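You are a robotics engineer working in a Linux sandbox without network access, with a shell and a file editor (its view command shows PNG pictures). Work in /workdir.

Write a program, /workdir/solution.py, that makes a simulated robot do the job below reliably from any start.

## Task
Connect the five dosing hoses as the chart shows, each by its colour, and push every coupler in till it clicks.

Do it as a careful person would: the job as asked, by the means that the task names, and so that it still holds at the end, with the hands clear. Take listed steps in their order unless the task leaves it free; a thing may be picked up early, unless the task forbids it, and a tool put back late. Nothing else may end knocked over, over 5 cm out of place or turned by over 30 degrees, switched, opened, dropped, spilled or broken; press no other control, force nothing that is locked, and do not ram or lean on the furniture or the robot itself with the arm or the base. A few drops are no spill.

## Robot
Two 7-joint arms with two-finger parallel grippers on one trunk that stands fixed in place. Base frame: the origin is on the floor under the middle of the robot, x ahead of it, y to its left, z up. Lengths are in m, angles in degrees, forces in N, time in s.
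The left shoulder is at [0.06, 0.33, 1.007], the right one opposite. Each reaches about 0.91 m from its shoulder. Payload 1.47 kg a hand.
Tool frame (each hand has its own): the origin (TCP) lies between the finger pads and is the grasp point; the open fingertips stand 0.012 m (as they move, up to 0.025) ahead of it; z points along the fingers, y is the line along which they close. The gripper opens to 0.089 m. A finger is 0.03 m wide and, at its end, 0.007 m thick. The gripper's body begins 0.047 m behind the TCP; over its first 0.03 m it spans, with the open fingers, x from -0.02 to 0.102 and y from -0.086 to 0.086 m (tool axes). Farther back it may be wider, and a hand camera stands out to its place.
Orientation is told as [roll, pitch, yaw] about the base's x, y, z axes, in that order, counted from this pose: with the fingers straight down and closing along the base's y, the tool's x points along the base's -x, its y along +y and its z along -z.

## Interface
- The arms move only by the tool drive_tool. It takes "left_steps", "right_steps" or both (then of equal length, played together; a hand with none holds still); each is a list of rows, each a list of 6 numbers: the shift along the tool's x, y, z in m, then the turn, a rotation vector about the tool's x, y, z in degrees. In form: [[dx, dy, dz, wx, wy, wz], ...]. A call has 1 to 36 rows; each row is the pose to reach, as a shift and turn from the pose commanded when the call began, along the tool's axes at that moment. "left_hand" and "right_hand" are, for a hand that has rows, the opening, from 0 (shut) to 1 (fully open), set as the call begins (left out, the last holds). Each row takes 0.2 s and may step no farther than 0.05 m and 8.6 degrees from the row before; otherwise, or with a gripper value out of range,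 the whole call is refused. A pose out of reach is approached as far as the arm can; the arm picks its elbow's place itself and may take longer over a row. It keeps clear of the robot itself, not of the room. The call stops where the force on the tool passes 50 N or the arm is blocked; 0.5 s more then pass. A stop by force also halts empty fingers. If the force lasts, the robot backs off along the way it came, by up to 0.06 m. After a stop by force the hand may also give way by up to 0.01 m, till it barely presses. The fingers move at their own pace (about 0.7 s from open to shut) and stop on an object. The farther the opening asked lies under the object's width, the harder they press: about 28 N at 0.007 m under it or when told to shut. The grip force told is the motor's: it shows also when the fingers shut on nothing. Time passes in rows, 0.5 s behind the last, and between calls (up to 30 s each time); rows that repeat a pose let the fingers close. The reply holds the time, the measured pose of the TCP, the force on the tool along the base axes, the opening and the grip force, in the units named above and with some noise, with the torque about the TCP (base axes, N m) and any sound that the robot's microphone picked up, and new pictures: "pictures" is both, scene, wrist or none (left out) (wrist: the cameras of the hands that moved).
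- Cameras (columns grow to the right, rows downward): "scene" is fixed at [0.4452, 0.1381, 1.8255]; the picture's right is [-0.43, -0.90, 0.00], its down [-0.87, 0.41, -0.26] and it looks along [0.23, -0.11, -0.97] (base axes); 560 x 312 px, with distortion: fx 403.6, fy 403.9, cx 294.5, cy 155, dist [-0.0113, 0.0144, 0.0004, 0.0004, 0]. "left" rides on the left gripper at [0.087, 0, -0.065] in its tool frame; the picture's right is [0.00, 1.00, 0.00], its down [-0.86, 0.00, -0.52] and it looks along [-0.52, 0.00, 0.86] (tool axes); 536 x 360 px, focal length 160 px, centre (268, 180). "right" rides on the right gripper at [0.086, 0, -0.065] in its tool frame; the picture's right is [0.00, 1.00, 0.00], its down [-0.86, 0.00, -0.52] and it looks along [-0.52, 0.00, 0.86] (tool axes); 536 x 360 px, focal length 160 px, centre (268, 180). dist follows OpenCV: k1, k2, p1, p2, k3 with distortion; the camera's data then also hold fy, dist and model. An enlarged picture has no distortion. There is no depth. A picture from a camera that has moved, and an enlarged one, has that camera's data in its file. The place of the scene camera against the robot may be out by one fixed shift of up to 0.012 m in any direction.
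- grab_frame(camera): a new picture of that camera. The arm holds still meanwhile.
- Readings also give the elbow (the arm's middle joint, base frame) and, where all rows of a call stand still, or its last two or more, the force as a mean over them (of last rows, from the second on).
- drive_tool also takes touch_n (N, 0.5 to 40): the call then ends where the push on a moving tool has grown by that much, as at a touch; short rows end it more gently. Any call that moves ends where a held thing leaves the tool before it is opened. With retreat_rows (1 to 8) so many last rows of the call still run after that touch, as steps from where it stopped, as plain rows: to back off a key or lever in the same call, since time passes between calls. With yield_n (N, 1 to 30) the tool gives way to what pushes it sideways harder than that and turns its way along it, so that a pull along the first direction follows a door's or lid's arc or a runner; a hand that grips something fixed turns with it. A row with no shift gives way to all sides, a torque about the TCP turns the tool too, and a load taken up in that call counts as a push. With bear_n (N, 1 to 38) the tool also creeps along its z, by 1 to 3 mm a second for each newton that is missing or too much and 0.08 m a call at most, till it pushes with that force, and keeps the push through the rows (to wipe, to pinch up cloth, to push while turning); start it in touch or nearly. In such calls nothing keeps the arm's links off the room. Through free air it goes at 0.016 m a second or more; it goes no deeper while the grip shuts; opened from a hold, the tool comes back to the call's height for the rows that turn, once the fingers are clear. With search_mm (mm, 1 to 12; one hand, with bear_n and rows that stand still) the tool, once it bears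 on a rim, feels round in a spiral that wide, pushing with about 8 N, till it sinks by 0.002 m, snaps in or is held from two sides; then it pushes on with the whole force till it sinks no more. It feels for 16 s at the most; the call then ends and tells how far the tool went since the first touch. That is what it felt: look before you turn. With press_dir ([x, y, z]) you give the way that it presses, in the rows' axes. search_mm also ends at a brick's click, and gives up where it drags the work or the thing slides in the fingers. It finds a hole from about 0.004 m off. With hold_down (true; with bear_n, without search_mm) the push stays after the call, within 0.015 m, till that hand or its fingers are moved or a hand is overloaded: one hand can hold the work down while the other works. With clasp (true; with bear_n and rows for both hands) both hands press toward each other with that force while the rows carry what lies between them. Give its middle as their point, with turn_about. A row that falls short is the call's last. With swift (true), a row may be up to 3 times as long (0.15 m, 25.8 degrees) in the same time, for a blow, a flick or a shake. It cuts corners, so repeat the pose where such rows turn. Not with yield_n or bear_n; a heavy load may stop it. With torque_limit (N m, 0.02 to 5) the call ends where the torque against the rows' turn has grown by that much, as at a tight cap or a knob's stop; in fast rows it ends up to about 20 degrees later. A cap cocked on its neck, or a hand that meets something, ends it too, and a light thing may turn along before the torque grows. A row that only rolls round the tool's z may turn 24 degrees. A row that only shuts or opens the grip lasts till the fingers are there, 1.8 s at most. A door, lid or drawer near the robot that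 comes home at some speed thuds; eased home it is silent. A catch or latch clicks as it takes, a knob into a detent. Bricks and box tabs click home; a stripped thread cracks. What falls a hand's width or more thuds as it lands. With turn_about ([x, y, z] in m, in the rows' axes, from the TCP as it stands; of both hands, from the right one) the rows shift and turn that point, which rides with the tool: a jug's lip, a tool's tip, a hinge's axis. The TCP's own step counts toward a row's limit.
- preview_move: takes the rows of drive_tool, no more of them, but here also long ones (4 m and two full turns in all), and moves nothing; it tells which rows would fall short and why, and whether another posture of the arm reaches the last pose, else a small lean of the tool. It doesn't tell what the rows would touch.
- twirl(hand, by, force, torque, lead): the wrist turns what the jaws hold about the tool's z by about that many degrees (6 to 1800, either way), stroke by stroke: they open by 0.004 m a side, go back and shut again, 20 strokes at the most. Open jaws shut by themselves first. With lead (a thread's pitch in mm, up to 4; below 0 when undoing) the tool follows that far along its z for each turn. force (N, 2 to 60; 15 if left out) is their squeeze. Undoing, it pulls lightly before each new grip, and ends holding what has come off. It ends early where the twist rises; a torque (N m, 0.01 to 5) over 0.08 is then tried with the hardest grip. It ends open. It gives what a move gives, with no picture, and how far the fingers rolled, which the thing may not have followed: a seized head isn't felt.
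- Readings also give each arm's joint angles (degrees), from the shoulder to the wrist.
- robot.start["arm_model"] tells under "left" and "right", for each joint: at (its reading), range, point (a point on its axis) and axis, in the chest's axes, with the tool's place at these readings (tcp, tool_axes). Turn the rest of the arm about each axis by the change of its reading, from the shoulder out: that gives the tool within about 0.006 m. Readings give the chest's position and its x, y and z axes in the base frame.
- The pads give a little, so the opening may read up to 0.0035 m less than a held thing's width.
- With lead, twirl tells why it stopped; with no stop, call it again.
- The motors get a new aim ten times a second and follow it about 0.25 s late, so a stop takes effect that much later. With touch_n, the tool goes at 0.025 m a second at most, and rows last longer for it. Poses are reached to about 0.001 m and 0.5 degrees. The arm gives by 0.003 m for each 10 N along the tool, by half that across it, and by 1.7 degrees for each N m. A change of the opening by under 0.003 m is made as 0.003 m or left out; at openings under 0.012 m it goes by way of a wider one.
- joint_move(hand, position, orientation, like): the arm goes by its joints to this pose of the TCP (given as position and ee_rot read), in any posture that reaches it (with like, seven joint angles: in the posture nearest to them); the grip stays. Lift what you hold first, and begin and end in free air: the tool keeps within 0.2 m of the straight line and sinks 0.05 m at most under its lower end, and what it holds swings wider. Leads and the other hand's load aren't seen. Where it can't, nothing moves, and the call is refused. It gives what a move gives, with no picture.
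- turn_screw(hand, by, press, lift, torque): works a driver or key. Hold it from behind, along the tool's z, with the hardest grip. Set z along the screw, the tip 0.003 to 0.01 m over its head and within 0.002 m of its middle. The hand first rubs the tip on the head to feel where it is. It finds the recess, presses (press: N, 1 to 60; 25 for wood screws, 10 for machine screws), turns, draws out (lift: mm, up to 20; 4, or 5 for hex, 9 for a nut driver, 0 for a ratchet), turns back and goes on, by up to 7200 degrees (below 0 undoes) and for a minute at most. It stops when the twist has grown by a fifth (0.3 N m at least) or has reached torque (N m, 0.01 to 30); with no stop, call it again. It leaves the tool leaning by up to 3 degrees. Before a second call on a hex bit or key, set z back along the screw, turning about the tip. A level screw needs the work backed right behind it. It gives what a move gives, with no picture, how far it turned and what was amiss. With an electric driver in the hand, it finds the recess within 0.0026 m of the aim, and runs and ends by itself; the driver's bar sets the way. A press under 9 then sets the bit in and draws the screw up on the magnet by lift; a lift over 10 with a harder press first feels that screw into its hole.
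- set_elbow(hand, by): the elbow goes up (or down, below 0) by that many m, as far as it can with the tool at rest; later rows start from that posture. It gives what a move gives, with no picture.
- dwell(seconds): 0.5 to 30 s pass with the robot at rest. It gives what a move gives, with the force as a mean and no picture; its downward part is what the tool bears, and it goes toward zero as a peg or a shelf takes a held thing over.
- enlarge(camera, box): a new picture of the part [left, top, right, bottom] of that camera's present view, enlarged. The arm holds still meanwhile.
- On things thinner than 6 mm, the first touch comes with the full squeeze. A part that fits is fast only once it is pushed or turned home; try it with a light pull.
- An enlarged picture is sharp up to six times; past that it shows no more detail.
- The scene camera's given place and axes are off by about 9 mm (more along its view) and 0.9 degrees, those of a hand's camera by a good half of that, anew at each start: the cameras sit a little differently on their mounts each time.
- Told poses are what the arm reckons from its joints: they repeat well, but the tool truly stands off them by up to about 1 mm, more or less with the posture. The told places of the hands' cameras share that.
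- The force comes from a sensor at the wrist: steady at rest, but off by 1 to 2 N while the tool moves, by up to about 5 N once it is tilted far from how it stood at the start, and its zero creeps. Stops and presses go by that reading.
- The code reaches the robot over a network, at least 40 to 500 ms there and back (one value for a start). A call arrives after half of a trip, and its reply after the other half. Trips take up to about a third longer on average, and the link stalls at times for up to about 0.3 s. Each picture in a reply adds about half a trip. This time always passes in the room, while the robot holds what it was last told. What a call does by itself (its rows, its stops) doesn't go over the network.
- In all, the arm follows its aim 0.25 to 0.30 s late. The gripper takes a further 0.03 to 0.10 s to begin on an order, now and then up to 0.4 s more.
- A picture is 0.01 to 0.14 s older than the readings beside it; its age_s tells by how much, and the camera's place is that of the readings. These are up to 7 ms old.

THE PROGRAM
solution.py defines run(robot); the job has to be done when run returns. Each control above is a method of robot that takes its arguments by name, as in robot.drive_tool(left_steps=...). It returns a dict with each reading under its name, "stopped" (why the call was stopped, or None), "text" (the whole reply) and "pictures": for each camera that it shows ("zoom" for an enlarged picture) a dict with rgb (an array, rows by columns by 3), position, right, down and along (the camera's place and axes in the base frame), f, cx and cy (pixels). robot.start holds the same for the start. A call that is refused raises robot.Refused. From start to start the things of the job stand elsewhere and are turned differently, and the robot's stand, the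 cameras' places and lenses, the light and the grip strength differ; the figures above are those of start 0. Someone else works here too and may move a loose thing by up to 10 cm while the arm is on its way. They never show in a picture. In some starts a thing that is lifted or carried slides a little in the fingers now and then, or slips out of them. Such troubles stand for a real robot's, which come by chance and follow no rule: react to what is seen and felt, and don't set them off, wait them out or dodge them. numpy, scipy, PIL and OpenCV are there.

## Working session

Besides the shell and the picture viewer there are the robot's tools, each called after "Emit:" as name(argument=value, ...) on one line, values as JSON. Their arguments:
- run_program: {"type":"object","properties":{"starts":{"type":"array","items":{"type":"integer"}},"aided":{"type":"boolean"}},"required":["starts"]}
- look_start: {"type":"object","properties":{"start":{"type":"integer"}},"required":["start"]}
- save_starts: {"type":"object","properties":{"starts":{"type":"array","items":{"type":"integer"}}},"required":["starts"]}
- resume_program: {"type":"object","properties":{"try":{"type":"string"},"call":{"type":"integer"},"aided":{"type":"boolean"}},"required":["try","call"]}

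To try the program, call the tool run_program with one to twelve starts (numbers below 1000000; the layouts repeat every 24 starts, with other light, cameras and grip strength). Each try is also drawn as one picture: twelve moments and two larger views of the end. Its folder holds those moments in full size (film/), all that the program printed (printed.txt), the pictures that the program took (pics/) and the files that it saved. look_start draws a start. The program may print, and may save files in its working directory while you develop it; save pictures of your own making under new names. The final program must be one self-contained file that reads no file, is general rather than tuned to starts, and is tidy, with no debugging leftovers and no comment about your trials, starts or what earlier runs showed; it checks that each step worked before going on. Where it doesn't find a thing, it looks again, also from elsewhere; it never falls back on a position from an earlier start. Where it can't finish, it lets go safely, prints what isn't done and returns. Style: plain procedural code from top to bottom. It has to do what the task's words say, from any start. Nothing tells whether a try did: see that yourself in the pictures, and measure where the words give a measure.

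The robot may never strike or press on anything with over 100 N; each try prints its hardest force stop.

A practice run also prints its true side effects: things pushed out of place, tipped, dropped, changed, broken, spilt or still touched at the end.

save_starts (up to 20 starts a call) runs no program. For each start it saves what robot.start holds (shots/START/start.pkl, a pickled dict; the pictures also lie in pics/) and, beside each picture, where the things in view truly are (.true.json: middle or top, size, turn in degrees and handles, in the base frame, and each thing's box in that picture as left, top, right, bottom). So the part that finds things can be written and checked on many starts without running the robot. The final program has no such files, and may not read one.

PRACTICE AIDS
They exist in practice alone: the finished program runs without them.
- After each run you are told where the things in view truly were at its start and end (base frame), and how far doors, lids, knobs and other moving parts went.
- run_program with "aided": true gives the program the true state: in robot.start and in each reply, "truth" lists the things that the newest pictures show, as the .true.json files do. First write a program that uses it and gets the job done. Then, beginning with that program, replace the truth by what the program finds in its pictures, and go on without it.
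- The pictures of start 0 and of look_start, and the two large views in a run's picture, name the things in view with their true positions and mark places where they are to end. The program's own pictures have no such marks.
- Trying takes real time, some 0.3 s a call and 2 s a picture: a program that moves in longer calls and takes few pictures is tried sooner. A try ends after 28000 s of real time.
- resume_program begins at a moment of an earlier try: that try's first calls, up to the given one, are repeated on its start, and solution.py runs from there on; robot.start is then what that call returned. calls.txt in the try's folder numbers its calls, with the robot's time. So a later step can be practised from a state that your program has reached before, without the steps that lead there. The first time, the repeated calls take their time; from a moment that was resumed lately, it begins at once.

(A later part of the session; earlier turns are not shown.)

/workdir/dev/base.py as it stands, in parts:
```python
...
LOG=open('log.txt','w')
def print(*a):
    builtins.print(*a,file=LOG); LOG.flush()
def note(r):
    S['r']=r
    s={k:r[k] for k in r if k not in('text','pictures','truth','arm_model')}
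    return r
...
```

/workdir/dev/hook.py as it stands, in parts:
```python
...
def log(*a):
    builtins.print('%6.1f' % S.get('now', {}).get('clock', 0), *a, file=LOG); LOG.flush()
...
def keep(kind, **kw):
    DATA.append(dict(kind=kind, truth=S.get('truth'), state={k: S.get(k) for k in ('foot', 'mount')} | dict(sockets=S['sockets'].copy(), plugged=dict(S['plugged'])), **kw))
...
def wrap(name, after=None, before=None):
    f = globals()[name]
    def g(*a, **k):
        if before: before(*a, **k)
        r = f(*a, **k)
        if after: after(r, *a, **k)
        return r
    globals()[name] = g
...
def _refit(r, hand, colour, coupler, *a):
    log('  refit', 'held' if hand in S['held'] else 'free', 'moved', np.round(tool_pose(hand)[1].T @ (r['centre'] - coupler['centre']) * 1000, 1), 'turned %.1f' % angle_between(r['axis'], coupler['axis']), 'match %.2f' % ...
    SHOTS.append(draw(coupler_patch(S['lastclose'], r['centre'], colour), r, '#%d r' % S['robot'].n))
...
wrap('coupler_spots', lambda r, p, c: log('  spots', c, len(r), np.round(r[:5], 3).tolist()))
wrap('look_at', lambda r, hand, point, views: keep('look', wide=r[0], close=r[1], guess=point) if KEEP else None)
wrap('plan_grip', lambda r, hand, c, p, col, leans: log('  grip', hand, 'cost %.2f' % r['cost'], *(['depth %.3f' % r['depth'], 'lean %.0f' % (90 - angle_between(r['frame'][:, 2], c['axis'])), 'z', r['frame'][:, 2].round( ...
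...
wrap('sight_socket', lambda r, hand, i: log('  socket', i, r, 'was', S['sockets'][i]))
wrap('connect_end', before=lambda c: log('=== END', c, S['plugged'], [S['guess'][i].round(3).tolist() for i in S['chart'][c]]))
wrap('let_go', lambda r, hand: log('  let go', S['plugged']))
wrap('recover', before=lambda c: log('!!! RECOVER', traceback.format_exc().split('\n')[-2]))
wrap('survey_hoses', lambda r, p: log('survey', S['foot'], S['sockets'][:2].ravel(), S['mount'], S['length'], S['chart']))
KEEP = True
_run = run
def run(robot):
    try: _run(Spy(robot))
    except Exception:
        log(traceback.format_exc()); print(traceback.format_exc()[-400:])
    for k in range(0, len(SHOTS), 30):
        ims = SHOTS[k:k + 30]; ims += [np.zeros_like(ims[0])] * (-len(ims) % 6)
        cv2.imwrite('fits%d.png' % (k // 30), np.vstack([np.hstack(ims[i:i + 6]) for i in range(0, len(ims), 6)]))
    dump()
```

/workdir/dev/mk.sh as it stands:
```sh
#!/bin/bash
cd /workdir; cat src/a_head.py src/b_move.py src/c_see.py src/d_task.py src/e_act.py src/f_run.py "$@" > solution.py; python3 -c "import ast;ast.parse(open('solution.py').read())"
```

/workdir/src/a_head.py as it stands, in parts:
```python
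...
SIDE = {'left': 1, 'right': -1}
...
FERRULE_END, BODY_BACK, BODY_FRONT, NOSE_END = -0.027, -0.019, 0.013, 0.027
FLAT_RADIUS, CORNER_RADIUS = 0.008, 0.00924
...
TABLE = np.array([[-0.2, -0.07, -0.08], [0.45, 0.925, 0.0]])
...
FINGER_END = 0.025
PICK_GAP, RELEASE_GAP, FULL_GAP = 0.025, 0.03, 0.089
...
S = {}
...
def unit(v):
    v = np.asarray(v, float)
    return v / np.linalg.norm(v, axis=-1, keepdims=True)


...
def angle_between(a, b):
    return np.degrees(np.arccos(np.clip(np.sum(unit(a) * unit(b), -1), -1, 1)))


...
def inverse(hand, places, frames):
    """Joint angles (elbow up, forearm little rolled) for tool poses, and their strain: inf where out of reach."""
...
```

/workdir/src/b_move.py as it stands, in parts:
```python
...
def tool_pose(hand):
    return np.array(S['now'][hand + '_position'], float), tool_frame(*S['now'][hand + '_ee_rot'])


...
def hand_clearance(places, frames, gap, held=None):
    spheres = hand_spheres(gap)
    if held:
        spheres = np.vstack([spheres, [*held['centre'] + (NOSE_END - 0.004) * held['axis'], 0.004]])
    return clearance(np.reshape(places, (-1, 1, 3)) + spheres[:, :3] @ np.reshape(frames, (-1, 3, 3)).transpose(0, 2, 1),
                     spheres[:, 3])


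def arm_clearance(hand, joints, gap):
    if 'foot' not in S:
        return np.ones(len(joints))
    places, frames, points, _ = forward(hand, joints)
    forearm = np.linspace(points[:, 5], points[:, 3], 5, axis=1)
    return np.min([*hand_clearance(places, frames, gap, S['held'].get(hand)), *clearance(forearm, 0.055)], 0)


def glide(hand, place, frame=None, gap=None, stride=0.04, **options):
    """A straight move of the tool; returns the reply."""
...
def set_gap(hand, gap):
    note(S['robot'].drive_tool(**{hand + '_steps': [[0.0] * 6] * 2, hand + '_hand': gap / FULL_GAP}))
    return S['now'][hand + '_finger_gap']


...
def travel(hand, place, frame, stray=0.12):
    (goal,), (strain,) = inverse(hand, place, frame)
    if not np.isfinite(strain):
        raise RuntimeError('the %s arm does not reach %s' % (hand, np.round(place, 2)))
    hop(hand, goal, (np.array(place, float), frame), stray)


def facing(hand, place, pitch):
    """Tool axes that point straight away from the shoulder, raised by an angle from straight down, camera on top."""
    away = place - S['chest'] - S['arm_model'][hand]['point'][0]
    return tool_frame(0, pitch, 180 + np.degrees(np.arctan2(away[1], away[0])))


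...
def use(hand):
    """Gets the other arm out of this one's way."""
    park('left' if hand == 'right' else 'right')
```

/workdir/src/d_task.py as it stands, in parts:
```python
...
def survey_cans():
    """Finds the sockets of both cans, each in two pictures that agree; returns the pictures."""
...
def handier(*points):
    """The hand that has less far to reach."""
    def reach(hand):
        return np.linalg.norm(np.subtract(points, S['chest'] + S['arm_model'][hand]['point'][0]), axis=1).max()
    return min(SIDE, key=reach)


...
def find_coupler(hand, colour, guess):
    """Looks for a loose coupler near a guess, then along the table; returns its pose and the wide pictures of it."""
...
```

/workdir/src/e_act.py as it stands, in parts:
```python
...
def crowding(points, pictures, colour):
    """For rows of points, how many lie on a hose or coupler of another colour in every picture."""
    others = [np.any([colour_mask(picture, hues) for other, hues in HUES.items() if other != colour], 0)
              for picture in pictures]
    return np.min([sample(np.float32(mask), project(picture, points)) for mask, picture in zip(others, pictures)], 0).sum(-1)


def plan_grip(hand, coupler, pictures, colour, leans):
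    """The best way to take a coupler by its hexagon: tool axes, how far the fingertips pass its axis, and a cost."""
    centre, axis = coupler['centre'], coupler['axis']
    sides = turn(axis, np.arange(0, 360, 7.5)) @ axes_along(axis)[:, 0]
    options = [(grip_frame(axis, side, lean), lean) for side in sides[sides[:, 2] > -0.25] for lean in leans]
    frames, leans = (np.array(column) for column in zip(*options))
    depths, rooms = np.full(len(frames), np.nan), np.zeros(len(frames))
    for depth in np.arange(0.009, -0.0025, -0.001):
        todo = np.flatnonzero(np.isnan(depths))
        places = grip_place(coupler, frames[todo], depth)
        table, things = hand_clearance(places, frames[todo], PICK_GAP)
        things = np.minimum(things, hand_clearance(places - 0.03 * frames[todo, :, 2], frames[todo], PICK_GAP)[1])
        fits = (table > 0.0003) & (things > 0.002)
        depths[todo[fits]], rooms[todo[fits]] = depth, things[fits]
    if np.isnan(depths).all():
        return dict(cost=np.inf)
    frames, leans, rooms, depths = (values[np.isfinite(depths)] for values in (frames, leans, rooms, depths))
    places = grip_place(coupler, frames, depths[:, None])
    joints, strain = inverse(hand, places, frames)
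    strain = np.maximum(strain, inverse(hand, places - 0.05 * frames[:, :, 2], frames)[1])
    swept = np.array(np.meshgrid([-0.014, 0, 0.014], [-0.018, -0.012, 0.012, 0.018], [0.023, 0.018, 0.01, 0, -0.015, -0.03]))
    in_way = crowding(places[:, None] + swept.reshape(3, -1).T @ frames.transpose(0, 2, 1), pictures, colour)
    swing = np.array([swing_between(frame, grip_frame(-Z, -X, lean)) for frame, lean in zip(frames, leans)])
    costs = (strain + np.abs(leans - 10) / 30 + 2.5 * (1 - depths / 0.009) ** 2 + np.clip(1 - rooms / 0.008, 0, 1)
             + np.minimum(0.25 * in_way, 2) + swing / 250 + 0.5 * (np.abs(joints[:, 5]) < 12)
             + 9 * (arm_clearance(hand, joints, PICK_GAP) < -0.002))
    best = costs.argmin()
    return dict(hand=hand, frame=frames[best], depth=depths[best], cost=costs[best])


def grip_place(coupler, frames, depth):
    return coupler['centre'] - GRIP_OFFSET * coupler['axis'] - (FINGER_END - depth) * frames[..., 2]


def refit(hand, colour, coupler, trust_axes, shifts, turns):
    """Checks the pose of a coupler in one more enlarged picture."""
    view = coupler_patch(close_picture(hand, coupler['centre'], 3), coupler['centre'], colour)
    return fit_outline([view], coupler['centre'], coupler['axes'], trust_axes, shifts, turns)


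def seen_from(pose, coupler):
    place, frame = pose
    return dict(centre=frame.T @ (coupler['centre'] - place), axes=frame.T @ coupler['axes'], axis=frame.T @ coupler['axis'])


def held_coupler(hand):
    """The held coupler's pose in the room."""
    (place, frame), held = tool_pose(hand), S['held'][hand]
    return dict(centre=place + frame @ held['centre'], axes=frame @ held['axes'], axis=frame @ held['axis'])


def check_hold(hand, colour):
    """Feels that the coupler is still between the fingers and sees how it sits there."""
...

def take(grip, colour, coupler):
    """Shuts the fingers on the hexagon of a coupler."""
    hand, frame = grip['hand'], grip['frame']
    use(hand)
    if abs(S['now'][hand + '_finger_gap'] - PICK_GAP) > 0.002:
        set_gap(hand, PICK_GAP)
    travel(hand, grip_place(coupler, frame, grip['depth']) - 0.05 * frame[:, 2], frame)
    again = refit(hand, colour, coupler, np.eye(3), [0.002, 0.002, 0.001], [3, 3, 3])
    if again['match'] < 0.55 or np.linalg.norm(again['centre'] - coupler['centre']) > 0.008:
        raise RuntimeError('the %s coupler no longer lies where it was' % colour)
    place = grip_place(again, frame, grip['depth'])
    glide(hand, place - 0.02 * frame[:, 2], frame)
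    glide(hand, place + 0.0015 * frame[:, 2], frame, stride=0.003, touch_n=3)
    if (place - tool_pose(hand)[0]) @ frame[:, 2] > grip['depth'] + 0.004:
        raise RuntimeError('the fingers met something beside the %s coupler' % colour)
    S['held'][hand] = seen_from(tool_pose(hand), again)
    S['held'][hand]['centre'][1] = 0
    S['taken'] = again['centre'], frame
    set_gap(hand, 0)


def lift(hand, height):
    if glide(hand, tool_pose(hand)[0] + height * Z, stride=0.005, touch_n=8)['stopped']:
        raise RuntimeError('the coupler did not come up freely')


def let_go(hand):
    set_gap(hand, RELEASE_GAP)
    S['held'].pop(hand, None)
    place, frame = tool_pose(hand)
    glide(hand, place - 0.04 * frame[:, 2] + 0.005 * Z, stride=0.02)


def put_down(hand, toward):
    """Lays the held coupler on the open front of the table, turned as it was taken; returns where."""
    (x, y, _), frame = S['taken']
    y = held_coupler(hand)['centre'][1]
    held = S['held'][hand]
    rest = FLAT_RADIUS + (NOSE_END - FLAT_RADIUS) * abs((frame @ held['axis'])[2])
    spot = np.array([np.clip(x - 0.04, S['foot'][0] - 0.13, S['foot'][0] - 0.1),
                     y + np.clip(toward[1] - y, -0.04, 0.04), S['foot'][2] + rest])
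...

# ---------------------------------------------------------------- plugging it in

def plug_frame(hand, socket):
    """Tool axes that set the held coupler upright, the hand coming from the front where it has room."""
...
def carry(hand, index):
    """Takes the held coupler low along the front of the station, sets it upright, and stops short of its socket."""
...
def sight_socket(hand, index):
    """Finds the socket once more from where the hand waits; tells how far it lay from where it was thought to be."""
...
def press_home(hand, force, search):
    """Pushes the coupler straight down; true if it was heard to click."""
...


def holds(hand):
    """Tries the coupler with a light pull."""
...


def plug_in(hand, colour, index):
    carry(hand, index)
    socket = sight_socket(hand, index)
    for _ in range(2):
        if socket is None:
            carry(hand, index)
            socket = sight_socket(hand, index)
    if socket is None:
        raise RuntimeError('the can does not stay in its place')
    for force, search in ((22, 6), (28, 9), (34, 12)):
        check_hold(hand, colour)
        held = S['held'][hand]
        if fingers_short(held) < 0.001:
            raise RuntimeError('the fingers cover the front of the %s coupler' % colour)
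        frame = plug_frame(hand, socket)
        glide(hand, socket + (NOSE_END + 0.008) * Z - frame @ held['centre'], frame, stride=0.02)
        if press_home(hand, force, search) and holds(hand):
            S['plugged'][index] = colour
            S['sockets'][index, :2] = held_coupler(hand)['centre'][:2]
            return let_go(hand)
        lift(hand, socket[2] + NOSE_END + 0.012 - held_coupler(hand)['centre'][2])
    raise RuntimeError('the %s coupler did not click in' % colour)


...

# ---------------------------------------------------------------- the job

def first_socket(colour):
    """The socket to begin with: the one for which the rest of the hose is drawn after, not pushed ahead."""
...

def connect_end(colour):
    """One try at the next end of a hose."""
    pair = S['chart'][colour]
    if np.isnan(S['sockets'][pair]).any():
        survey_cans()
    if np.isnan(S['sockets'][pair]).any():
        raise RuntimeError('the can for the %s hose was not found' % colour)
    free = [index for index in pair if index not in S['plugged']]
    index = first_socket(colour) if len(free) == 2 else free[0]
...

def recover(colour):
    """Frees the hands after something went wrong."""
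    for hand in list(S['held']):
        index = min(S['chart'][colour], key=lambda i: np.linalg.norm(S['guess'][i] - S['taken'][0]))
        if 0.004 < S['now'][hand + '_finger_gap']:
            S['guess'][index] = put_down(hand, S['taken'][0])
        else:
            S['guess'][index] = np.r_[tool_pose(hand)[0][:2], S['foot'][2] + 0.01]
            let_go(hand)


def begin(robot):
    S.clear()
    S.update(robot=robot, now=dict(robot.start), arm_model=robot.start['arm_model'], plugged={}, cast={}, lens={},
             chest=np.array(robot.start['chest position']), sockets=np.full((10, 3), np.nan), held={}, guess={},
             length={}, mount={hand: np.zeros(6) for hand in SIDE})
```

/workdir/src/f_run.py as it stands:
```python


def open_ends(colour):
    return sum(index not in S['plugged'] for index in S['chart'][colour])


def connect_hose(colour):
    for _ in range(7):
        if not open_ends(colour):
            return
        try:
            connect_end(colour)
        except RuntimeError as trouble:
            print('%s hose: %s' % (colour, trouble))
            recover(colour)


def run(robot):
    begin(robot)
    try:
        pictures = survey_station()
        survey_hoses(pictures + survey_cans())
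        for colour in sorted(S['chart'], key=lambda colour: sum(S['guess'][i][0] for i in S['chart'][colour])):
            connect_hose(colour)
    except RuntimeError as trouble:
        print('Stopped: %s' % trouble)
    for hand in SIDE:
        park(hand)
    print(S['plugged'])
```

```bash
cd /workdir && for s in 0 8; do grep "PROBE\|PRESS\|held\|socket" runs/012_start$s/log.txt | cut -c1-330; echo; done
```

```text
  81.1   held TRUE [-0.0089  0.0005  0.0192] lean 5.8 was [-0.0094  0.      0.0208] 10.8 short 0.0064
  91.5   socket 7 [ 0.7302 -0.2752  0.7855] was [ 0.7302 -0.2752  0.7855]
  91.5   held TRUE [-0.0094 -0.0003  0.0196] lean 4.8 was [-0.0089  0.0005  0.0192] 5.8 short 0.0070
  97.2   PROBE dx -4.0 dy 0.0 tilt 0 -> [-4.4  0.1 -0.9] [2.0, -1.5, 0.7]
 102.4   PROBE dx -3.0 dy 0.0 tilt 0 -> [-2.9 -0.3 -1.1] [2.6, -1.7, 0.5]
 108.1   PROBE dx -2.0 dy 0.0 tilt 0 -> [-0.5  1.  -3.4] [2.9, -0.6, -0.3]
 114.1   PROBE dx -1.0 dy 0.0 tilt 0 -> [-0.5  0.5 -4.9] [2.4, -1.6, 0.0]
 119.7   PROBE dx 0.0 dy 0.0 tilt 0 -> [-0.7  0.4 -3.2] [0.9, -0.7, -0.4]
 125.1   PROBE dx 1.0 dy 0.0 tilt 0 -> [ 0.4  0.2 -2. ] [1.8, -1.5, -0.1]
 130.6   PROBE dx 2.0 dy 0.0 tilt 0 -> [ 2.2  0.4 -1.1] [2.6, -1.2, 0.4]
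 135.8   PROBE dx 3.0 dy 0.0 tilt 0 -> [ 3.7  0.1 -1.1] [2.5, -1.6, 0.1]
 141.2   PROBE dx 4.0 dy 0.0 tilt 0 -> [ 4.3 -0.4 -1. ] [2.0, -1.9, 0.6]
 142.7   held TRUE [-0.0091  0.0001  0.0195] lean 5.5 was [-0.0094 -0.0003  0.0196] 4.8 short 0.0066
 147.2   PROBE dx -1.0 dy -4.0 tilt 0 -> [-0.8 -4.  -0.7] [2.3, -1.5, 0.2]
 152.7   PROBE dx -1.0 dy -3.0 tilt 0 -> [-0.8 -2.6 -0.4] [2.3, -1.6, 0.0]
 158.2   PROBE dx -1.0 dy -2.0 tilt 0 -> [-0.9 -0.6 -2.1] [2.5, -0.5, 0.1]
 163.8   PROBE dx -1.0 dy -1.0 tilt 0 -> [-0.4  0.5 -2.6] [3.6, -1.0, -0.4]
 169.4   PROBE dx -1.0 dy 0.0 tilt 0 -> [-0.4  0.3 -4. ] [2.8, -1.6, -0.1]
 175.1   PROBE dx -1.0 dy 1.0 tilt 0 -> [-0.4  0.1 -4.4] [2.8, -1.9, 0.2]
 180.4   PROBE dx -1.0 dy 2.0 tilt 0 -> [-0.5  1.3 -1.8] [1.7, -2.1, -0.4]
 185.9   PROBE dx -1.0 dy 3.0 tilt 0 -> [-0.6  3.6 -0.7] [2.1, -1.3, 0.2]
 191.1   PROBE dx -1.0 dy 4.0 tilt 0 -> [-1.   4.2 -0.5] [2.2, -1.7, 0.1]
 192.6   held TRUE [-0.0094  0.0003  0.02  ] lean 5.8 was [-0.0091  0.0001  0.0195] 5.5 short 0.0069
 197.7   PROBE dx -1.0 dy 0.0 tilt 3 -> [ 0.2  0.4 -4. ] [2.1, -1.7, 0.3]
 203.2   PROBE dx -1.0 dy 0.0 tilt -3 -> [ 0.2  0.4 -3. ] [3.2, -2.1, -0.6]
 209.0   PROBE dx -1.0 dy 0.0 tilt 6 -> [ 0.1  0.2 -3.4] [2.8, -1.3, -0.2]
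 214.8   PROBE dx -1.0 dy 0.0 tilt -6 -> [ 0.2  0.1 -2.8] [2.4, -1.2, -0.6]
 220.8   PROBE dx -1.0 dy 0.0 tilt 9 -> [-0.   0.2 -3.6] [2.1, -1.6, -0.3]
 226.9   PROBE dx -1.0 dy 0.0 tilt -9 -> [ 0.3  0.5 -3.1] [3.4, -1.9, -0.5]
 233.0   PROBE dx -1.0 dy 0.0 tilt 13 -> [-0.2  0.3 -3.4] [2.2, -1.2, 0.0]
 239.1   PROBE dx -1.0 dy 0.0 tilt -13 -> [-0.4 -0.3 -1.8] [3.1, -1.7, 0.2]
 240.6   held TRUE [-0.0096 -0.0001  0.0197] lean 5.8 was [-0.0094  0.0003  0.02  ] 5.8 short 0.0071
 246.4   PRESS 6 [-0.7386  0.6023 21.4224] ['right_elbow: [0.2939, -0.146, 1.015]', "right joints allow a turn about the tool's z of: [270.0, -270.0]", 'chest position: [-0.0001, -0.0001, 1.0071]', 'chest axes: [[1.0, 0.0, 0.0001], [0.0, 1.0, -0.0001], [-0.0001, 0.0001, 1.0]]']
 249.5   PRESS 9 [-0.7265  0.7841 17.2551] ['right_elbow: [0.2951, -0.1479, 1.011]', "right joints allow a turn about the tool's z of: [270.0, -270.0]", 'chest position: [-0.0002, 0.0, 1.0071]', 'chest axes: [[1.0, 0.0, 0.0003], [0.0, 1.0, -0.0001], [-0.0003, 0.0001, 1.0]]']
 252.7   PRESS 12 [-0.784   0.5533 16.7207] ['right_elbow: [0.2961, -0.148, 1.01]', "right joints allow a turn about the tool's z of: [270.0, -270.0]", 'chest position: [-0.0003, 0.0, 1.0071]', 'chest axes: [[1.0, 0.0, 0.0004], [0.0, 1.0, -0.0001], [-0.0004, 0.0001, 1.0]]']
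 255.9   PRESS 15 [-0.6444  0.7509 15.9863] ['right_elbow: [0.2959, -0.1479, 1.0091]', "right joints allow a turn about the tool's z of: [270.0, -270.0]", 'chest position: [-0.0004, 0.0, 1.0071]', 'chest axes: [[1.0, 0.0, 0.0005], [0.0, 1.0, -0.0001], [-0.0005, 0.0001, 1.0]]']
 259.1   PRESS 18 [-0.7094  0.4945 12.1522] ["right joints allow a turn about the tool's z of: [270.0, -270.0]", 'chest position: [-0.0005, 0.0001, 1.0071]', 'chest axes: [[1.0, 0.0, 0.0005], [0.0, 1.0, -0.0002], [-0.0005, 0.0002, 1.0]]', 'heard: snap']
 259.1   held TRUE [-0.0092  0.0003  0.0201] lean 5.5 was [-0.0096 -0.0001  0.0197] 5.8 short 0.0068

  69.4   held TRUE [-0.01   -0.0002  0.0214] lean 7.8 was [-0.0089  0.      0.0205] 11.6 short 0.0075
  76.2   socket 3 [ 0.7256 -0.0464  0.8111] was [ 0.7264 -0.0465  0.8111]
  76.2   held TRUE [-0.0109 -0.      0.0213] lean 7.5 was [-0.01   -0.0002  0.0214] 7.8 short 0.0084
  80.0   PROBE dx -4.0 dy 0.0 tilt 0 -> [-3.3  0.1 -1.5] [-1.3, 0.7, 1.4]
  84.3   PROBE dx -3.0 dy 0.0 tilt 0 -> [-2.7 -0.4 -1.5] [-1.4, 0.9, 0.9]
  88.7   PROBE dx -2.0 dy 0.0 tilt 0 -> [-1.5  0.  -1.5] [-1.3, 0.8, 1.3]
  93.1   PROBE dx -1.0 dy 0.0 tilt 0 -> [ 0.3 -0.  -3.5] [-0.4, 1.4, 0.8]
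  97.9   PROBE dx 0.0 dy 0.0 tilt 0 -> [ 0.9  0.2 -5. ] [-1.4, 1.1, 1.8]
 102.1   PROBE dx 1.0 dy 0.0 tilt 0 -> [ 0.9  0.2 -4. ] [-1.5, 0.9, 0.4]
 106.6   PROBE dx 2.0 dy 0.0 tilt 0 -> [ 0.8  0.2 -4. ] [-2.7, 0.4, 0.4]
 110.8   PROBE dx 3.0 dy 0.0 tilt 0 -> [ 2.3 -0.1 -2. ] [-2.1, 0.9, 0.7]
 115.0   PROBE dx 4.0 dy 0.0 tilt 0 -> [ 4.2  0.1 -1.6] [-1.4, 0.6, 1.2]
 116.1   held TRUE [-0.0109 -0.0004  0.0209] lean 7.5 was [-0.0109 -0.      0.0213] 7.5 short 0.0084
 119.5   PROBE dx 0.5 dy -4.0 tilt 0 -> [ 0.8 -3.9 -1.3] [-1.4, 0.7, 1.3]
 123.8   PROBE dx 0.5 dy -3.0 tilt 0 -> [ 0.8 -2.7 -1.5] [-1.4, 1.0, 1.5]
 128.1   PROBE dx 0.5 dy -2.0 tilt 0 -> [ 1.1 -2.2 -1.4] [-1.7, 1.0, 1.4]
 132.4   PROBE dx 0.5 dy -1.0 tilt 0 -> [ 1.2 -1.  -2.1] [-1.4, 1.0, 1.1]
 137.0   PROBE dx 0.5 dy 0.0 tilt 0 -> [ 0.7  0.4 -4.8] [-1.2, 0.7, 0.9]
 141.4   PROBE dx 0.5 dy 1.0 tilt 0 -> [ 0.7  0.6 -3.2] [-0.8, 0.4, 0.7]
 145.8   PROBE dx 0.5 dy 2.0 tilt 0 -> [ 0.5  0.5 -3.9] [-1.2, 0.2, 0.6]
 150.0   PROBE dx 0.5 dy 3.0 tilt 0 -> [ 0.5  3.1 -1.4] [-1.2, 0.7, 1.3]
 154.3   PROBE dx 0.5 dy 4.0 tilt 0 -> [ 1.   3.6 -1.3] [-1.2, 0.9, 1.4]
 155.5   held TRUE [-0.0105 -0.0001  0.0207] lean 7.2 was [-0.0109 -0.0004  0.0209] 7.5 short 0.0080
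 159.2   PROBE dx 0.5 dy 1.0 tilt 3 -> [ 0.4  0.4 -4.7] [-1.0, -0.3, 1.0]
 163.4   PROBE dx 0.5 dy 1.0 tilt -3 -> [ 0.4  0.4 -3.6] [-2.7, 0.7, 0.8]
 168.1   PROBE dx 0.5 dy 1.0 tilt 6 -> [ 0.3  0.4 -4.1] [-1.5, 0.3, 1.0]
 172.9   PROBE dx 0.5 dy 1.0 tilt -6 -> [ 0.7  0.2 -4.8] [-1.1, 0.7, 0.6]
 177.7   PROBE dx 0.5 dy 1.0 tilt 9 -> [ 0.2  0.8 -3.1] [-1.9, 0.1, 0.4]
 182.5   PROBE dx 0.5 dy 1.0 tilt -9 -> [ 0.5  0.3 -3.7] [-0.7, 0.7, 0.3]
 187.3   PROBE dx 0.5 dy 1.0 tilt 13 -> [ 0.5  0.5 -2.5] [-1.7, 0.2, 1.0]
 192.3   PROBE dx 0.5 dy 1.0 tilt -13 -> [ 0.7  0.3 -3.3] [-0.8, 0.9, 1.0]
 193.4   held TRUE [-0.011   0.0004  0.0207] lean 7.5 was [-0.0105 -0.0001  0.0207] 7.2 short 0.0085
 197.6   PRESS 6 [ 0.2751  0.0249 21.4127] ['right_elbow: [-0.0409, -0.2721, 1.281]', "left joints allow a turn about the tool's z of: [290.0, -280.0]", 'chest position: [-0.0001, 0.0001, 1.007]', 'chest axes: [[1.0, 0.0, 0.0002], [0.0, 1.0, 0.0], [-0.0002, 0.0, 1.0]]']
 200.3   PRESS 9 [ 0.1403  0.0976 17.3135] ['right_elbow: [-0.0409, -0.2721, 1.281]', "left joints allow a turn about the tool's z of: [290.0, -270.0]", 'chest position: [-0.0002, 0.0001, 1.007]', 'chest axes: [[1.0, 0.0, 0.0003], [0.0, 1.0, 0.0], [-0.0003, 0.0, 1.0]]']
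 203.0   PRESS 12 [ 0.0839 -0.0195 16.5809] ['right_elbow: [-0.0409, -0.2721, 1.281]', "left joints allow a turn about the tool's z of: [290.0, -270.0]", 'chest position: [-0.0003, 0.0002, 1.007]', 'chest axes: [[1.0, 0.0, 0.0004], [0.0, 1.0, -0.0001], [-0.0004, 0.0001, 1.0]]']
 205.7   PRESS 15 [-0.1727 -0.0363 15.5485] ['right_elbow: [-0.0409, -0.2721, 1.281]', "left joints allow a turn about the tool's z of: [290.0, -270.0]", 'chest position: [-0.0003, 0.0002, 1.007]', 'chest axes: [[1.0, 0.0, 0.0005], [0.0, 1.0, -0.0001], [-0.0005, 0.0001, 1.0]]']
 208.4   PRESS 18 [ 0.2951 -0.1515 11.5492] ["left joints allow a turn about the tool's z of: [280.0, -270.0]", 'chest position: [-0.0004, 0.0002, 1.007]', 'chest axes: [[1.0, 0.0, 0.0006], [0.0, 1.0, -0.0001], [-0.0006, 0.0001, 1.0]]', 'heard: snap']
 208.4   held TRUE [-0.0107 -0.0002  0.0206] lean 6.0 was [-0.011   0.0004  0.0207] 7.5 short 0.0082
```

```bash
cd /workdir && python3 - <<'EOF'
p='src/e_act.py'; s=open(p).read()
a=s.index('def take('); b=s.index('# ---------------------------------------------------------------- plugging it in')
s=s[:a]+'''def take(grip, colour, coupler):
    """Shuts the fingers on the hexagon of a coupler and lifts it."""
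    hand, frame = grip['hand'], grip['frame']
    use(hand)
    if abs(S['now'][hand + '_finger_gap'] - PICK_GAP) > 0.002:
        set_gap(hand, PICK_GAP)
    ready = grip_place(coupler, frame, grip['depth']) - 0.05 * frame[:, 2]
    travel(hand, ready, frame)
    again = settled(refit(hand, colour, coupler, np.eye(3), [0.002, 0.002, 0.001], [2, 2, 2]))
    if again['match'] < 0.55 or np.linalg.norm(again['centre'] - coupler['centre']) > 0.008:
        raise RuntimeError('the %s coupler no longer lies where it was' % colour)
    place = grip_place(again, frame, grip['depth'])
    S['tried'].append((coupler['centre'], frame))
    glide(hand, place - 0.022 * frame[:, 2], frame)
    glide(hand, place + 0.001 * frame[:, 2], frame, stride=0.003, touch_n=3)
    if (place - tool_pose(hand)[0]) @ frame[:, 2] > grip['depth'] + 0.005:
        glide(hand, ready)
        raise RuntimeError('the fingers met something beside the %s coupler' % colour)
    if not 0.014 < set_gap(hand, 0) < 0.0205:
        let_go(hand)
        raise RuntimeError('the fingers missed the %s coupler' % colour)
    S['held'][hand] = seen_from(tool_pose(hand), again)
    S['held'][hand]['centre'][1] = 0
    lift(hand, 0.03)
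    check_hold(hand, colour)


def settled(coupler):
    """A coupler that is seen to lie on the table lies level."""
    if abs(coupler['axis'][2]) > 0.15 or coupler['centre'][2] > S['foot'][2] + FLAT_RADIUS + 0.002:
        return coupler
    axes = Rot.align_vectors([unit(coupler['axis'] * [1, 1, 0])], [coupler['axis']])[0].as_matrix() @ coupler['axes']
    return dict(coupler, axes=axes, axis=axes[:, 2])


def lift(hand, height):
    if glide(hand, tool_pose(hand)[0] + height * Z, stride=0.005, touch_n=8)['stopped']:
        raise RuntimeError('the coupler did not come up freely')


def let_go(hand):
    set_gap(hand, RELEASE_GAP)
    S['held'].pop(hand, None)
    place, frame = tool_pose(hand)
    glide(hand, place - 0.04 * frame[:, 2] + 0.005 * Z, stride=0.02)


def put_down(hand, colour, pictures, draw):
    """Lays the held coupler, turned as it was taken, on a clear part of the table's front; returns where.

    A loose hose is only ever drawn after its coupler, never pushed toward the edge."""
    (taken, frame), held = S['tried'][-1], S['held'][hand]
    axis = frame @ held['axis']
    loose = open_ends(colour) == 2
    y = held_coupler(hand)['centre'][1] + draw * np.sign(axis[1]) if loose else taken[1]
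    low, high = S['foot'][1] + TABLE[:, 1]
    rest = S['foot'][2] + FLAT_RADIUS + (NOSE_END - FLAT_RADIUS) * abs(axis[2])
    spots = np.array([[S['foot'][0] - back, along, rest] for back in np.arange(0.09, 0.155, 0.01)
                      for along in np.clip(y + np.arange(-0.1, 0.101, 0.02), low + 0.04, high - 0.04)])
    places = spots - frame @ held['centre']
    frames = np.tile(frame, (len(places), 1, 1))
    around = np.array(np.meshgrid(*[np.arange(-0.024, 0.025, 0.004)] * 2, [S['foot'][2] + 0.004 - rest])).reshape(3, -1).T
    costs = (inverse(hand, places + 0.03 * Z, frames)[1] + np.abs(spots[:, 1] - y) / 0.04
             + np.clip(1 - hand_clearance(places, frames, RELEASE_GAP)[1] / 0.015, 0, None) * 3
             + np.minimum(crowding(spots[:, None] + around, pictures, colour) / 6, 2))
    best = costs.argmin()
    travel(hand, places[best] + 0.03 * Z, frame, stray=0.04)
    glide(hand, places[best] - 0.006 * Z, stride=0.003, touch_n=3)
    let_go(hand)
    return spots[best]


'''+s[b:]

a=s.index('def plug_in('); b=s.index('# ---------------------------------------------------------------- the job')
s=s[:a]+'''def set_nose(hand, socket):
    """Brings the nose to the socket along the camera's line of sight, the one way in which its place is least sure."""
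    held, frame = S['held'][hand], plug_frame(hand, socket)
    tip = held['centre'] + NOSE_END * held['axis']
    picture, pose = S['lens'][hand]
    sight = frame @ (tip - pose[1].T @ (picture['position'] - pose[0]))
    place, way = socket - frame @ tip, sight / -sight[2]
    glide(hand, place - 0.009 * way, frame, stride=0.02)
    glide(hand, place + 0.004 * way, frame, stride=0.0015, touch_n=2.5)


def plug_in(hand, colour, index):
    for _ in range(3):
        carry(hand, index)
        socket = sight_socket(hand, index)
        if socket is not None:
            break
    else:
        raise RuntimeError('the can does not stay in its place')
    for force, search in ((26, 4), (30, 7), (34, 10)):
        check_hold(hand, colour)
        if not well_held(S['held'][hand], -0.002):
            raise RuntimeError('the %s coupler has slid in the fingers' % colour)
        set_nose(hand, socket)
        if press_home(hand, force, search) and holds(hand):
            S['plugged'][index] = colour
            S['sockets'][index, :2] = held_coupler(hand)['centre'][:2]
            return let_go(hand)
        lift(hand, socket[2] + NOSE_END + 0.012 - held_coupler(hand)['centre'][2])
    raise RuntimeError('the %s coupler did not click in' % colour)


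def fingers_short(held):
    """How far the fingers end short of the front of the hexagon."""
    return (held['centre'] - [-0.015, 0, FINGER_END]) @ held['axis'] + BODY_FRONT


def well_held(held, depth):
    """Whether the fingers pass the coupler's axis by that much and leave its nose free to go all the way in."""
    passed = (FINGER_END * Z - held['centre']) @ np.cross(Y, held['axis'])
    return passed > depth and 0.001 < fingers_short(held) < 0.02 and -0.05 < held['axis'][2] < 0.65


'''+s[b:]

a=s.index('def connect_end('); b=s.index('def begin(')
s=s[:a]+'''def open_ends(colour):
    return sum(index not in S['plugged'] for index in S['chart'][colour])


def best_grip(hands, *wishes):
    return min((plan_grip(hand, *wishes) for hand in hands), key=lambda grip: grip['cost'], default=dict(cost=np.inf))


def connect_end(colour):
    """One try at the next end of a hose: it is plugged in, or laid where it can be taken better."""
    pair = S['chart'][colour]
    if np.isnan(S['sockets'][pair]).any():
        survey_cans()
    if np.isnan(S['sockets'][pair]).any():
        raise RuntimeError('the can for the %s hose was not found' % colour)
    free = [index for index in pair if index not in S['plugged']]
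    drawing = len(free) == 2 and S['stuck'] in free
    index = free[0] if len(free) == 1 else sum(pair) - S['stuck'] if drawing else first_socket(colour)
    coupler, pictures = find_coupler(handier(S['guess'][index], S['sockets'][index]), colour, S['guess'][index])
    if len(free) == 2 and abs(coupler['axis'][1]) > 0.5:
        index = pair[int(coupler['axis'][1] < 0)]
    coupler, socket, other = settled(coupler), S['sockets'][index], sum(pair) - index
    S['guess'][index], S['stuck'] = coupler['centre'], None

    able = [hand for hand in SIDE if inverse(hand, socket + [-0.02, 0, 0.04], facing(hand, socket, 80))[1] < 1]
    grip = best_grip(able, coupler, pictures, colour, (10, 16, 22, 28))
    direct = grip['cost'] < 5 and grip['depth'] > 0.0025 and not drawing
    if not direct:
        grip = best_grip(SIDE, coupler, pictures, colour, range(-30, 41, 10))
    if grip['cost'] > 9:
        S['stuck'] = index
        raise RuntimeError('the fingers have no room at the %s coupler' % colour)
    hand = grip['hand']
    try:
        take(grip, colour, coupler)
        if not direct or not well_held(S['held'][hand], 0.001):
            S['guess'][index] = put_down(hand, colour, pictures, 0.15 if drawing else 0.02)
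            if drawing:
                S['guess'][other] = S['guess'][other] + S['guess'][index] - coupler['centre']
            return
        plug_in(hand, colour, index)
    except RuntimeError:
        if hand in S['held'] and set_gap(hand, 0) > 0.004:
            S['guess'][index] = put_down(hand, colour, pictures, 0.08)
        elif hand in S['held']:
            S['guess'][index] = np.r_[tool_pose(hand)[0][:2], S['foot'][2] + FLAT_RADIUS]
            let_go(hand)
        raise
    way = unit((S['guess'][other] - socket) * [1, 1, 0])
    S['guess'][other] = np.r_[(socket + 0.8 * S['length'][colour] * way)[:2], S['foot'][2] + 0.02]


'''+s[b:]
s=s.replace("length={}, mount","length={}, tried=[], stuck=None, mount")
s=s.replace('''             + 9 * (arm_clearance(hand, joints, PICK_GAP) < -0.002))
''','''             + 9 * (arm_clearance(hand, joints, PICK_GAP) < -0.002))
    for place, frame in S['tried']:
        costs += (np.linalg.norm(place - centre) < 0.01) * (angle_between(frames[:, :, 2], frame[:, 2]) < 10)
''')
open(p,'w').write(s)
p='src/f_run.py'; s=open(p).read()
s=s.replace('''def open_ends(colour):
    return sum(index not in S['plugged'] for index in S['chart'][colour])


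''','').replace("            recover(colour)\n","")
open(p,'w').write(s)
p='dev/hook.py'; s=open(p).read()
s=s.replace("wrap('recover', before=lambda c: log('!!! RECOVER', traceback.format_exc().split('\\n')[-2]))\n","def print(*a):\n    builtins.print(*a); log('!!!', *a)\nwrap('put_down', lambda r, *a: log('  put down at', r), lambda *a: log('  putting down', traceback.format_exc().split('\\n')[-2]))\n")
s=s.replace("print(traceback.format_exc()[-400:])","builtins.print(traceback.format_exc()[-200:])")
s=s.replace("""    log('  refit', 'held'""","""    keep('refit', picture=S['lastclose'], colour=colour, prior=coupler, fit=r, held=hand in S['held'], pose=tool_pose(hand))
    log('  refit', 'held'""")
s=s.replace("keep('look', wide=r[0], close=r[1], guess=point)","keep('look', wide=r[0], close=r[1], guess=point, colour=S.get('colour'))")
s=s.replace("wrap('connect_end', before=lambda c: log(","wrap('connect_end', before=lambda c: S.update(colour=c) or log(")
open(p,'w').write(s)
EOF
dev/mk.sh dev/hook.py dev/aid.py; python3 - <<'EOF'
exec(open('/workdir/dev/lib.py').read())
a=np.radians(10); u=np.array([-np.cos(a),0,np.sin(a)]); h=dict(centre=0.02*Z+0.009*u,axis=u)
print(fingers_short(h),(FINGER_END * Z - h['centre']) @ np.cross(Y, h['axis']),well_held(h,0.001))
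EOF
```

```text
0.006359642816482226 0.004924038765061042 True
```

Emit:
run_program(starts=[0,8,11,12], aided=true)

```text
start 0: the program ran to its end; ended at 1207 s after 638 calls; force stops 1, the hardest at 59 N; side effects: pressed on dosing bench with the arm or base; picture: runs/013_start0/film.png
truly, at the start (base frame, m): blue dosing hose middle [0.605, 0.061, 0.744]; blue coupler middle [0.601, 0.324, 0.748], turned -29.0 degrees; blue coupler middle [0.609, -0.202, 0.748], turned -26.0 degrees; green dosing hose middle [0.652, -0.264, 0.744]; green coupler middle [0.662, -0.116, 0.748], turned -31.0 degrees; green coupler middle [0.641, -0.411, 0.748], turned -16.0 degrees; red dosing hose middle [0.587, -0.198, 0.744]; red coupler middle [0.578, 0.015, 0.748], turned 6.0 degrees; red coupler middle [0.596, -0.411, 0.748], turned 2.0 degrees; yellow dosing hose middle [0.644, 0.201, 0.744]; yellow coupler middle [0.627, 0.433, 0.748], turned 17.0 degrees; yellow coupler middle [0.662, -0.031, 0.748], turned 34.0 degrees; purple dosing hose middle [0.571, 0.265, 0.744]; purple coupler middle [0.578, 0.438, 0.748], turned -19.0 degrees; purple coupler middle [0.565, 0.092, 0.748], turned -18.0 degrees; rinse aid jerrycan middle [0.769, 0.259, 0.823], turned -88.0 degrees
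truly, at the end (base frame, m): blue dosing hose middle [0.622, 0.063, 0.744]; blue coupler middle [0.604, 0.325, 0.748], turned -77.0 degrees; blue coupler middle [0.61, -0.199, 0.748], turned 19.0 degrees; green dosing hose middle [0.729, -0.331, 0.875]; green coupler middle [0.712, -0.216, 0.806], turned 9.0 degrees; green coupler middle [0.73, -0.415, 0.823], turned 175.0 degrees; red dosing hose middle [0.731, -0.092, 0.899]; red coupler middle [0.726, 0.054, 0.823], turned -36.0 degrees; red coupler middle [0.73, -0.222, 0.798], turned 156.0 degrees; yellow dosing hose middle [0.636, 0.344, 0.754]; yellow coupler middle [0.602, 0.131, 0.751], turned 112.0 degrees; purple dosing hose middle [0.733, -0.195, 0.895]; purple coupler middle [0.726, -0.106, 0.823], turned 71.0 degrees; purple coupler middle [0.73, -0.275, 0.798], turned 165.0 degrees; cutlery polisher stop button middle [0.564, 0.62, 0.77], slid to -0.0 (shut 0.0, open 0.004); cutlery polisher start button middle [0.564, 0.7, 0.77], slid to -0.0 (shut 0.0, open 0.004)
truly, parts that move: cutlery polisher stop button slides from 0 (shut) to 4 (open) mm: -0 at the start, -0 to -0 on the way, -0 at the end; cutlery polisher start button slides from 0 (shut) to 4 (open) mm: -0 at the start, -0 to -0 on the way, -0 at the end
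purple hose: the coupler did not come up freely
blue hose: the can is no longer where it was
blue hose: the can is no longer where it was
blue hose: the can is no longer where it was
blue hose: the can is no longer where it was
blue hose: the can is no longer where it was
yellow hose: the can is no longer where it was
yellow hose: the can is no longer where it was
yellow hose: the left arm met something: stopped (left hand): the force on the tool passed its limit at 59 N (the readings are from after the stop); the commanded pose is now the measured one
yellow hose: the yellow coupler no longer lies where it was
yellow hose: the yellow coupler did not click in
green hose: the fingers have no room at the green coupler
green hose: the fingers have no room at the green coupler
green hose: the fingers have no room at the green coupler
green hose: the fingers have no room at the green coupler
green hose: the fingers have no room at the green coupler
green hose: the fingers have no room at the green coupler
{7: 'purple', 5: 'purple', 3: 'red', 6: 'red', 9: 'green'}

start 8: the program ran to its end; ended at 843 s after 581 calls; force stops 0; side effects: none; picture: runs/013_start8/film.png
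truly, at the start (base frame, m): blue dosing hose middle [0.61, -0.13, 0.744]; blue coupler middle [0.599, 0.133, 0.748], turned -27.0 degrees; blue coupler middle [0.62, -0.392, 0.748], turned -25.0 degrees; green dosing hose middle [0.631, -0.389, 0.744]; green coupler middle [0.639, -0.241, 0.748], turned -31.0 degrees; green coupler middle [0.621, -0.537, 0.748], turned -16.0 degrees; red dosing hose middle [0.574, -0.307, 0.744]; red coupler middle [0.566, -0.094, 0.748], turned 5.0 degrees; red coupler middle [0.582, -0.519, 0.748], turned 2.0 degrees; yellow dosing hose middle [0.641, 0.098, 0.744]; yellow coupler middle [0.635, 0.331, 0.748], turned 15.0 degrees; yellow coupler middle [0.649, -0.135, 0.748], turned 29.0 degrees; purple dosing hose middle [0.582, 0.159, 0.744]; purple coupler middle [0.589, 0.332, 0.748], turned -19.0 degrees; purple coupler middle [0.577, -0.013, 0.748], turned -18.0 degrees
truly, at the end (base frame, m): blue dosing hose middle [0.72, -0.006, 0.98]; blue coupler middle [0.713, 0.163, 0.909], turned -11.0 degrees; blue coupler middle [0.726, -0.134, 0.823], turned 123.0 degrees; green dosing hose middle [0.728, -0.425, 0.868]; green coupler middle [0.713, -0.306, 0.799], turned -7.0 degrees; green coupler middle [0.729, -0.515, 0.823], turned -164.0 degrees; red dosing hose middle [0.732, -0.192, 0.899]; red coupler middle [0.726, -0.046, 0.823], turned -51.0 degrees; red coupler middle [0.73, -0.322, 0.798], turned 92.0 degrees; yellow dosing hose middle [0.719, 0.143, 0.966]; yellow coupler middle [0.714, 0.293, 0.909], turned 1.0 degrees; yellow coupler middle [0.726, 0.026, 0.823], turned 156.0 degrees; purple dosing hose middle [0.73, -0.294, 0.896]; purple coupler middle [0.726, -0.206, 0.823], turned 79.0 degrees;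 purple coupler middle [0.73, -0.375, 0.798], turned 174.0 degrees; cutlery polisher stop button middle [0.564, 0.52, 0.77], slid to -0.0 (shut 0.0, open 0.004)
truly, parts that move: cutlery polisher stop button slides from 0 (shut) to 4 (open) mm: -0 at the start, -0 to -0 on the way, -0 at the end
red hose: the coupler did not come up freely
purple hose: the fingers missed the purple coupler
purple hose: the coupler did not come up freely
blue hose: the can is no longer where it was
green hose: the fingers have no room at the green coupler
green hose: the fingers have no room at the green coupler
green hose: the fingers have no room at the green coupler
green hose: the fingers have no room at the green coupler
green hose: the fingers have no room at the green coupler
green hose: the fingers have no room at the green coupler
{3: 'red', 6: 'red', 7: 'purple', 5: 'purple', 1: 'blue', 4: 'blue', 9: 'green', 0: 'yellow', 2: 'yellow'}

start 11: the program ran to its end; ended at 1027 s after 660 calls; force stops 0; side effects: none; picture: runs/013_start11/film.png
truly, at the start (base frame, m): blue dosing hose middle [0.667, 0.033, 0.744]; blue coupler middle [0.691, 0.295, 0.748], turned 18.0 degrees; blue coupler middle [0.67, -0.229, 0.748], turned 39.0 degrees; green dosing hose middle [0.668, -0.293, 0.744]; green coupler middle [0.648, -0.146, 0.748], turned 14.0 degrees; green coupler middle [0.695, -0.439, 0.748], turned 27.0 degrees; red dosing hose middle [0.577, -0.231, 0.744]; red coupler middle [0.574, -0.018, 0.748], turned 4.0 degrees; red coupler middle [0.58, -0.444, 0.748], turned 1.0 degrees; yellow dosing hose middle [0.631, 0.231, 0.744]; yellow coupler middle [0.623, 0.463, 0.748], turned 15.0 degrees; yellow coupler middle [0.639, -0.002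, 0.748], turned 32.0 degrees; purple dosing hose middle [0.566, 0.275, 0.744]; purple coupler middle [0.57, 0.448, 0.748], turned -18.0 degrees; purple coupler middle [0.563, 0.102, 0.748], turned -17.0 degrees
truly, at the end (base frame, m): blue dosing hose middle [0.669, 0.034, 0.744]; blue coupler middle [0.692, 0.295, 0.748], turned 6.0 degrees; blue coupler middle [0.67, -0.229, 0.748], turned -47.0 degrees; green dosing hose middle [0.734, -0.366, 0.891]; green coupler middle [0.73, -0.328, 0.798], turned 31.0 degrees; green coupler middle [0.73, -0.415, 0.823], turned 175.0 degrees; red dosing hose middle [0.731, -0.092, 0.899]; red coupler middle [0.726, 0.054, 0.823], turned -15.0 degrees; red coupler middle [0.73, -0.222, 0.798], turned 145.0 degrees; yellow dosing hose middle [0.745, 0.248, 0.964]; yellow coupler middle [0.754, 0.404, 0.909], turned -10.0 degrees; yellow coupler middle [0.726, 0.126, 0.823], turned 143.0 degrees; purple dosing hose middle [0.729, -0.194, 0.895]; purple coupler middle [0.726, -0.106, 0.823], turned 75.0 degrees; purple coupler middle [0.73, -0.275, 0.798], turned 52.0 degrees; cutlery polisher stop button middle [0.564, 0.62, 0.77], slid to -0.0 (shut 0.0, open 0.004)
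truly, parts that move: cutlery polisher stop button slides from 0 (shut) to 4 (open) mm: -0 at the start, -0 to -0 on the way, -0 at the end
purple hose: the right arm met something: stopped (right hand): the held thing left the tool; the commanded pose is now the measured one
yellow hose: the can is no longer where it was
yellow hose: the can is no longer where it was
yellow hose: the yellow coupler is not between the fingers
yellow hose: no loose yellow coupler was found
yellow hose: no loose yellow coupler was found
yellow hose: no loose yellow coupler was found
green hose: the fingers have no room at the green coupler
blue hose: the fingers have no room at the blue coupler
blue hose: the fingers met something beside the blue coupler
blue hose: the fingers have no room at the blue coupler
blue hose: the fingers met something beside the blue coupler
blue hose: the fingers have no room at the blue coupler
blue hose: the fingers met something beside the blue coupler
blue hose: the fingers have no room at the blue coupler
{5: 'purple', 7: 'purple', 3: 'red', 6: 'red', 2: 'yellow', 9: 'green', 8: 'green'}

start 12: the program ran to its end; ended at 833 s after 563 calls; force stops 0; side effects: none; picture: runs/013_start12/film.png
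truly, at the start (base frame, m): blue dosing hose middle [0.607, 0.037, 0.744]; blue coupler middle [0.611, 0.3, 0.748], turned -31.0 degrees; blue coupler middle [0.601, -0.226, 0.748], turned -28.0 degrees; green dosing hose middle [0.654, -0.164, 0.744]; green coupler middle [0.663, -0.016, 0.748], turned -31.0 degrees; green coupler middle [0.643, -0.312, 0.748], turned -16.0 degrees; red dosing hose middle [0.575, -0.11, 0.744]; red coupler middle [0.577, 0.103, 0.748], turned 3.0 degrees; red coupler middle [0.572, -0.323, 0.748], turned -1.0 degrees; yellow dosing hose middle [0.644, 0.333, 0.744]; yellow coupler middle [0.638, 0.566, 0.748], turned 15.0 degrees; yellow coupler middle [0.651, 0.1, 0.748], turned 31.0 degrees; purple dosing hose middle [0.574, 0.379, 0.744]; purple coupler middle [0.58, 0.552, 0.748], turned -19.0 degrees; purple coupler middle [0.569, 0.206, 0.748], turned -18.0 degrees; rinse aid jerrycan middle [0.78, 0.359, 0.823], turned -91.0 degrees
truly, at the end (base frame, m): blue dosing hose middle [0.731, 0.192, 0.981]; blue coupler middle [0.738, 0.36, 0.909], turned -24.0 degrees; blue coupler middle [0.726, 0.066, 0.823], turned 170.0 degrees; green dosing hose middle [0.732, -0.264, 0.89]; green coupler middle [0.73, -0.228, 0.798], turned 49.0 degrees; green coupler middle [0.73, -0.316, 0.823], turned 180.0 degrees; red dosing hose middle [0.733, 0.01, 0.899]; red coupler middle [0.726, 0.153, 0.823], turned 29.0 degrees; red coupler middle [0.731, -0.122, 0.798], turned 75.0 degrees; yellow dosing hose middle [0.644, 0.296, 0.744]; yellow coupler middle [0.639, 0.528, 0.748], turned -67.0 degrees; yellow coupler middle [0.634, 0.063, 0.748], turned 19.0 degrees; purple dosing hose middle [0.731, -0.095, 0.896]; purple coupler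 middle [0.725, -0.006, 0.823], turned 45.0 degrees; purple coupler middle [0.73, -0.175, 0.798], turned -139.0 degrees
truly, parts that move: cutlery polisher stop button slides from 0 (shut) to 4 (open) mm: -0 at the start, -0 to -0 on the way, -0 at the end
purple hose: the coupler did not come up freely
blue hose: the fingers missed the blue coupler
yellow hose: the can is no longer where it was
yellow hose: the left arm met something: stopped (left hand): the held thing left the tool; the commanded pose is now the measured one
yellow hose: the left arm met something: stopped (left hand): the held thing left the tool; the commanded pose is now the measured one
yellow hose: the can is no longer where it was
yellow hose: the can is no longer where it was
{3: 'red', 6: 'red', 7: 'purple', 5: 'purple', 1: 'blue', 4: 'blue', 9: 'green', 8: 'green'}
```

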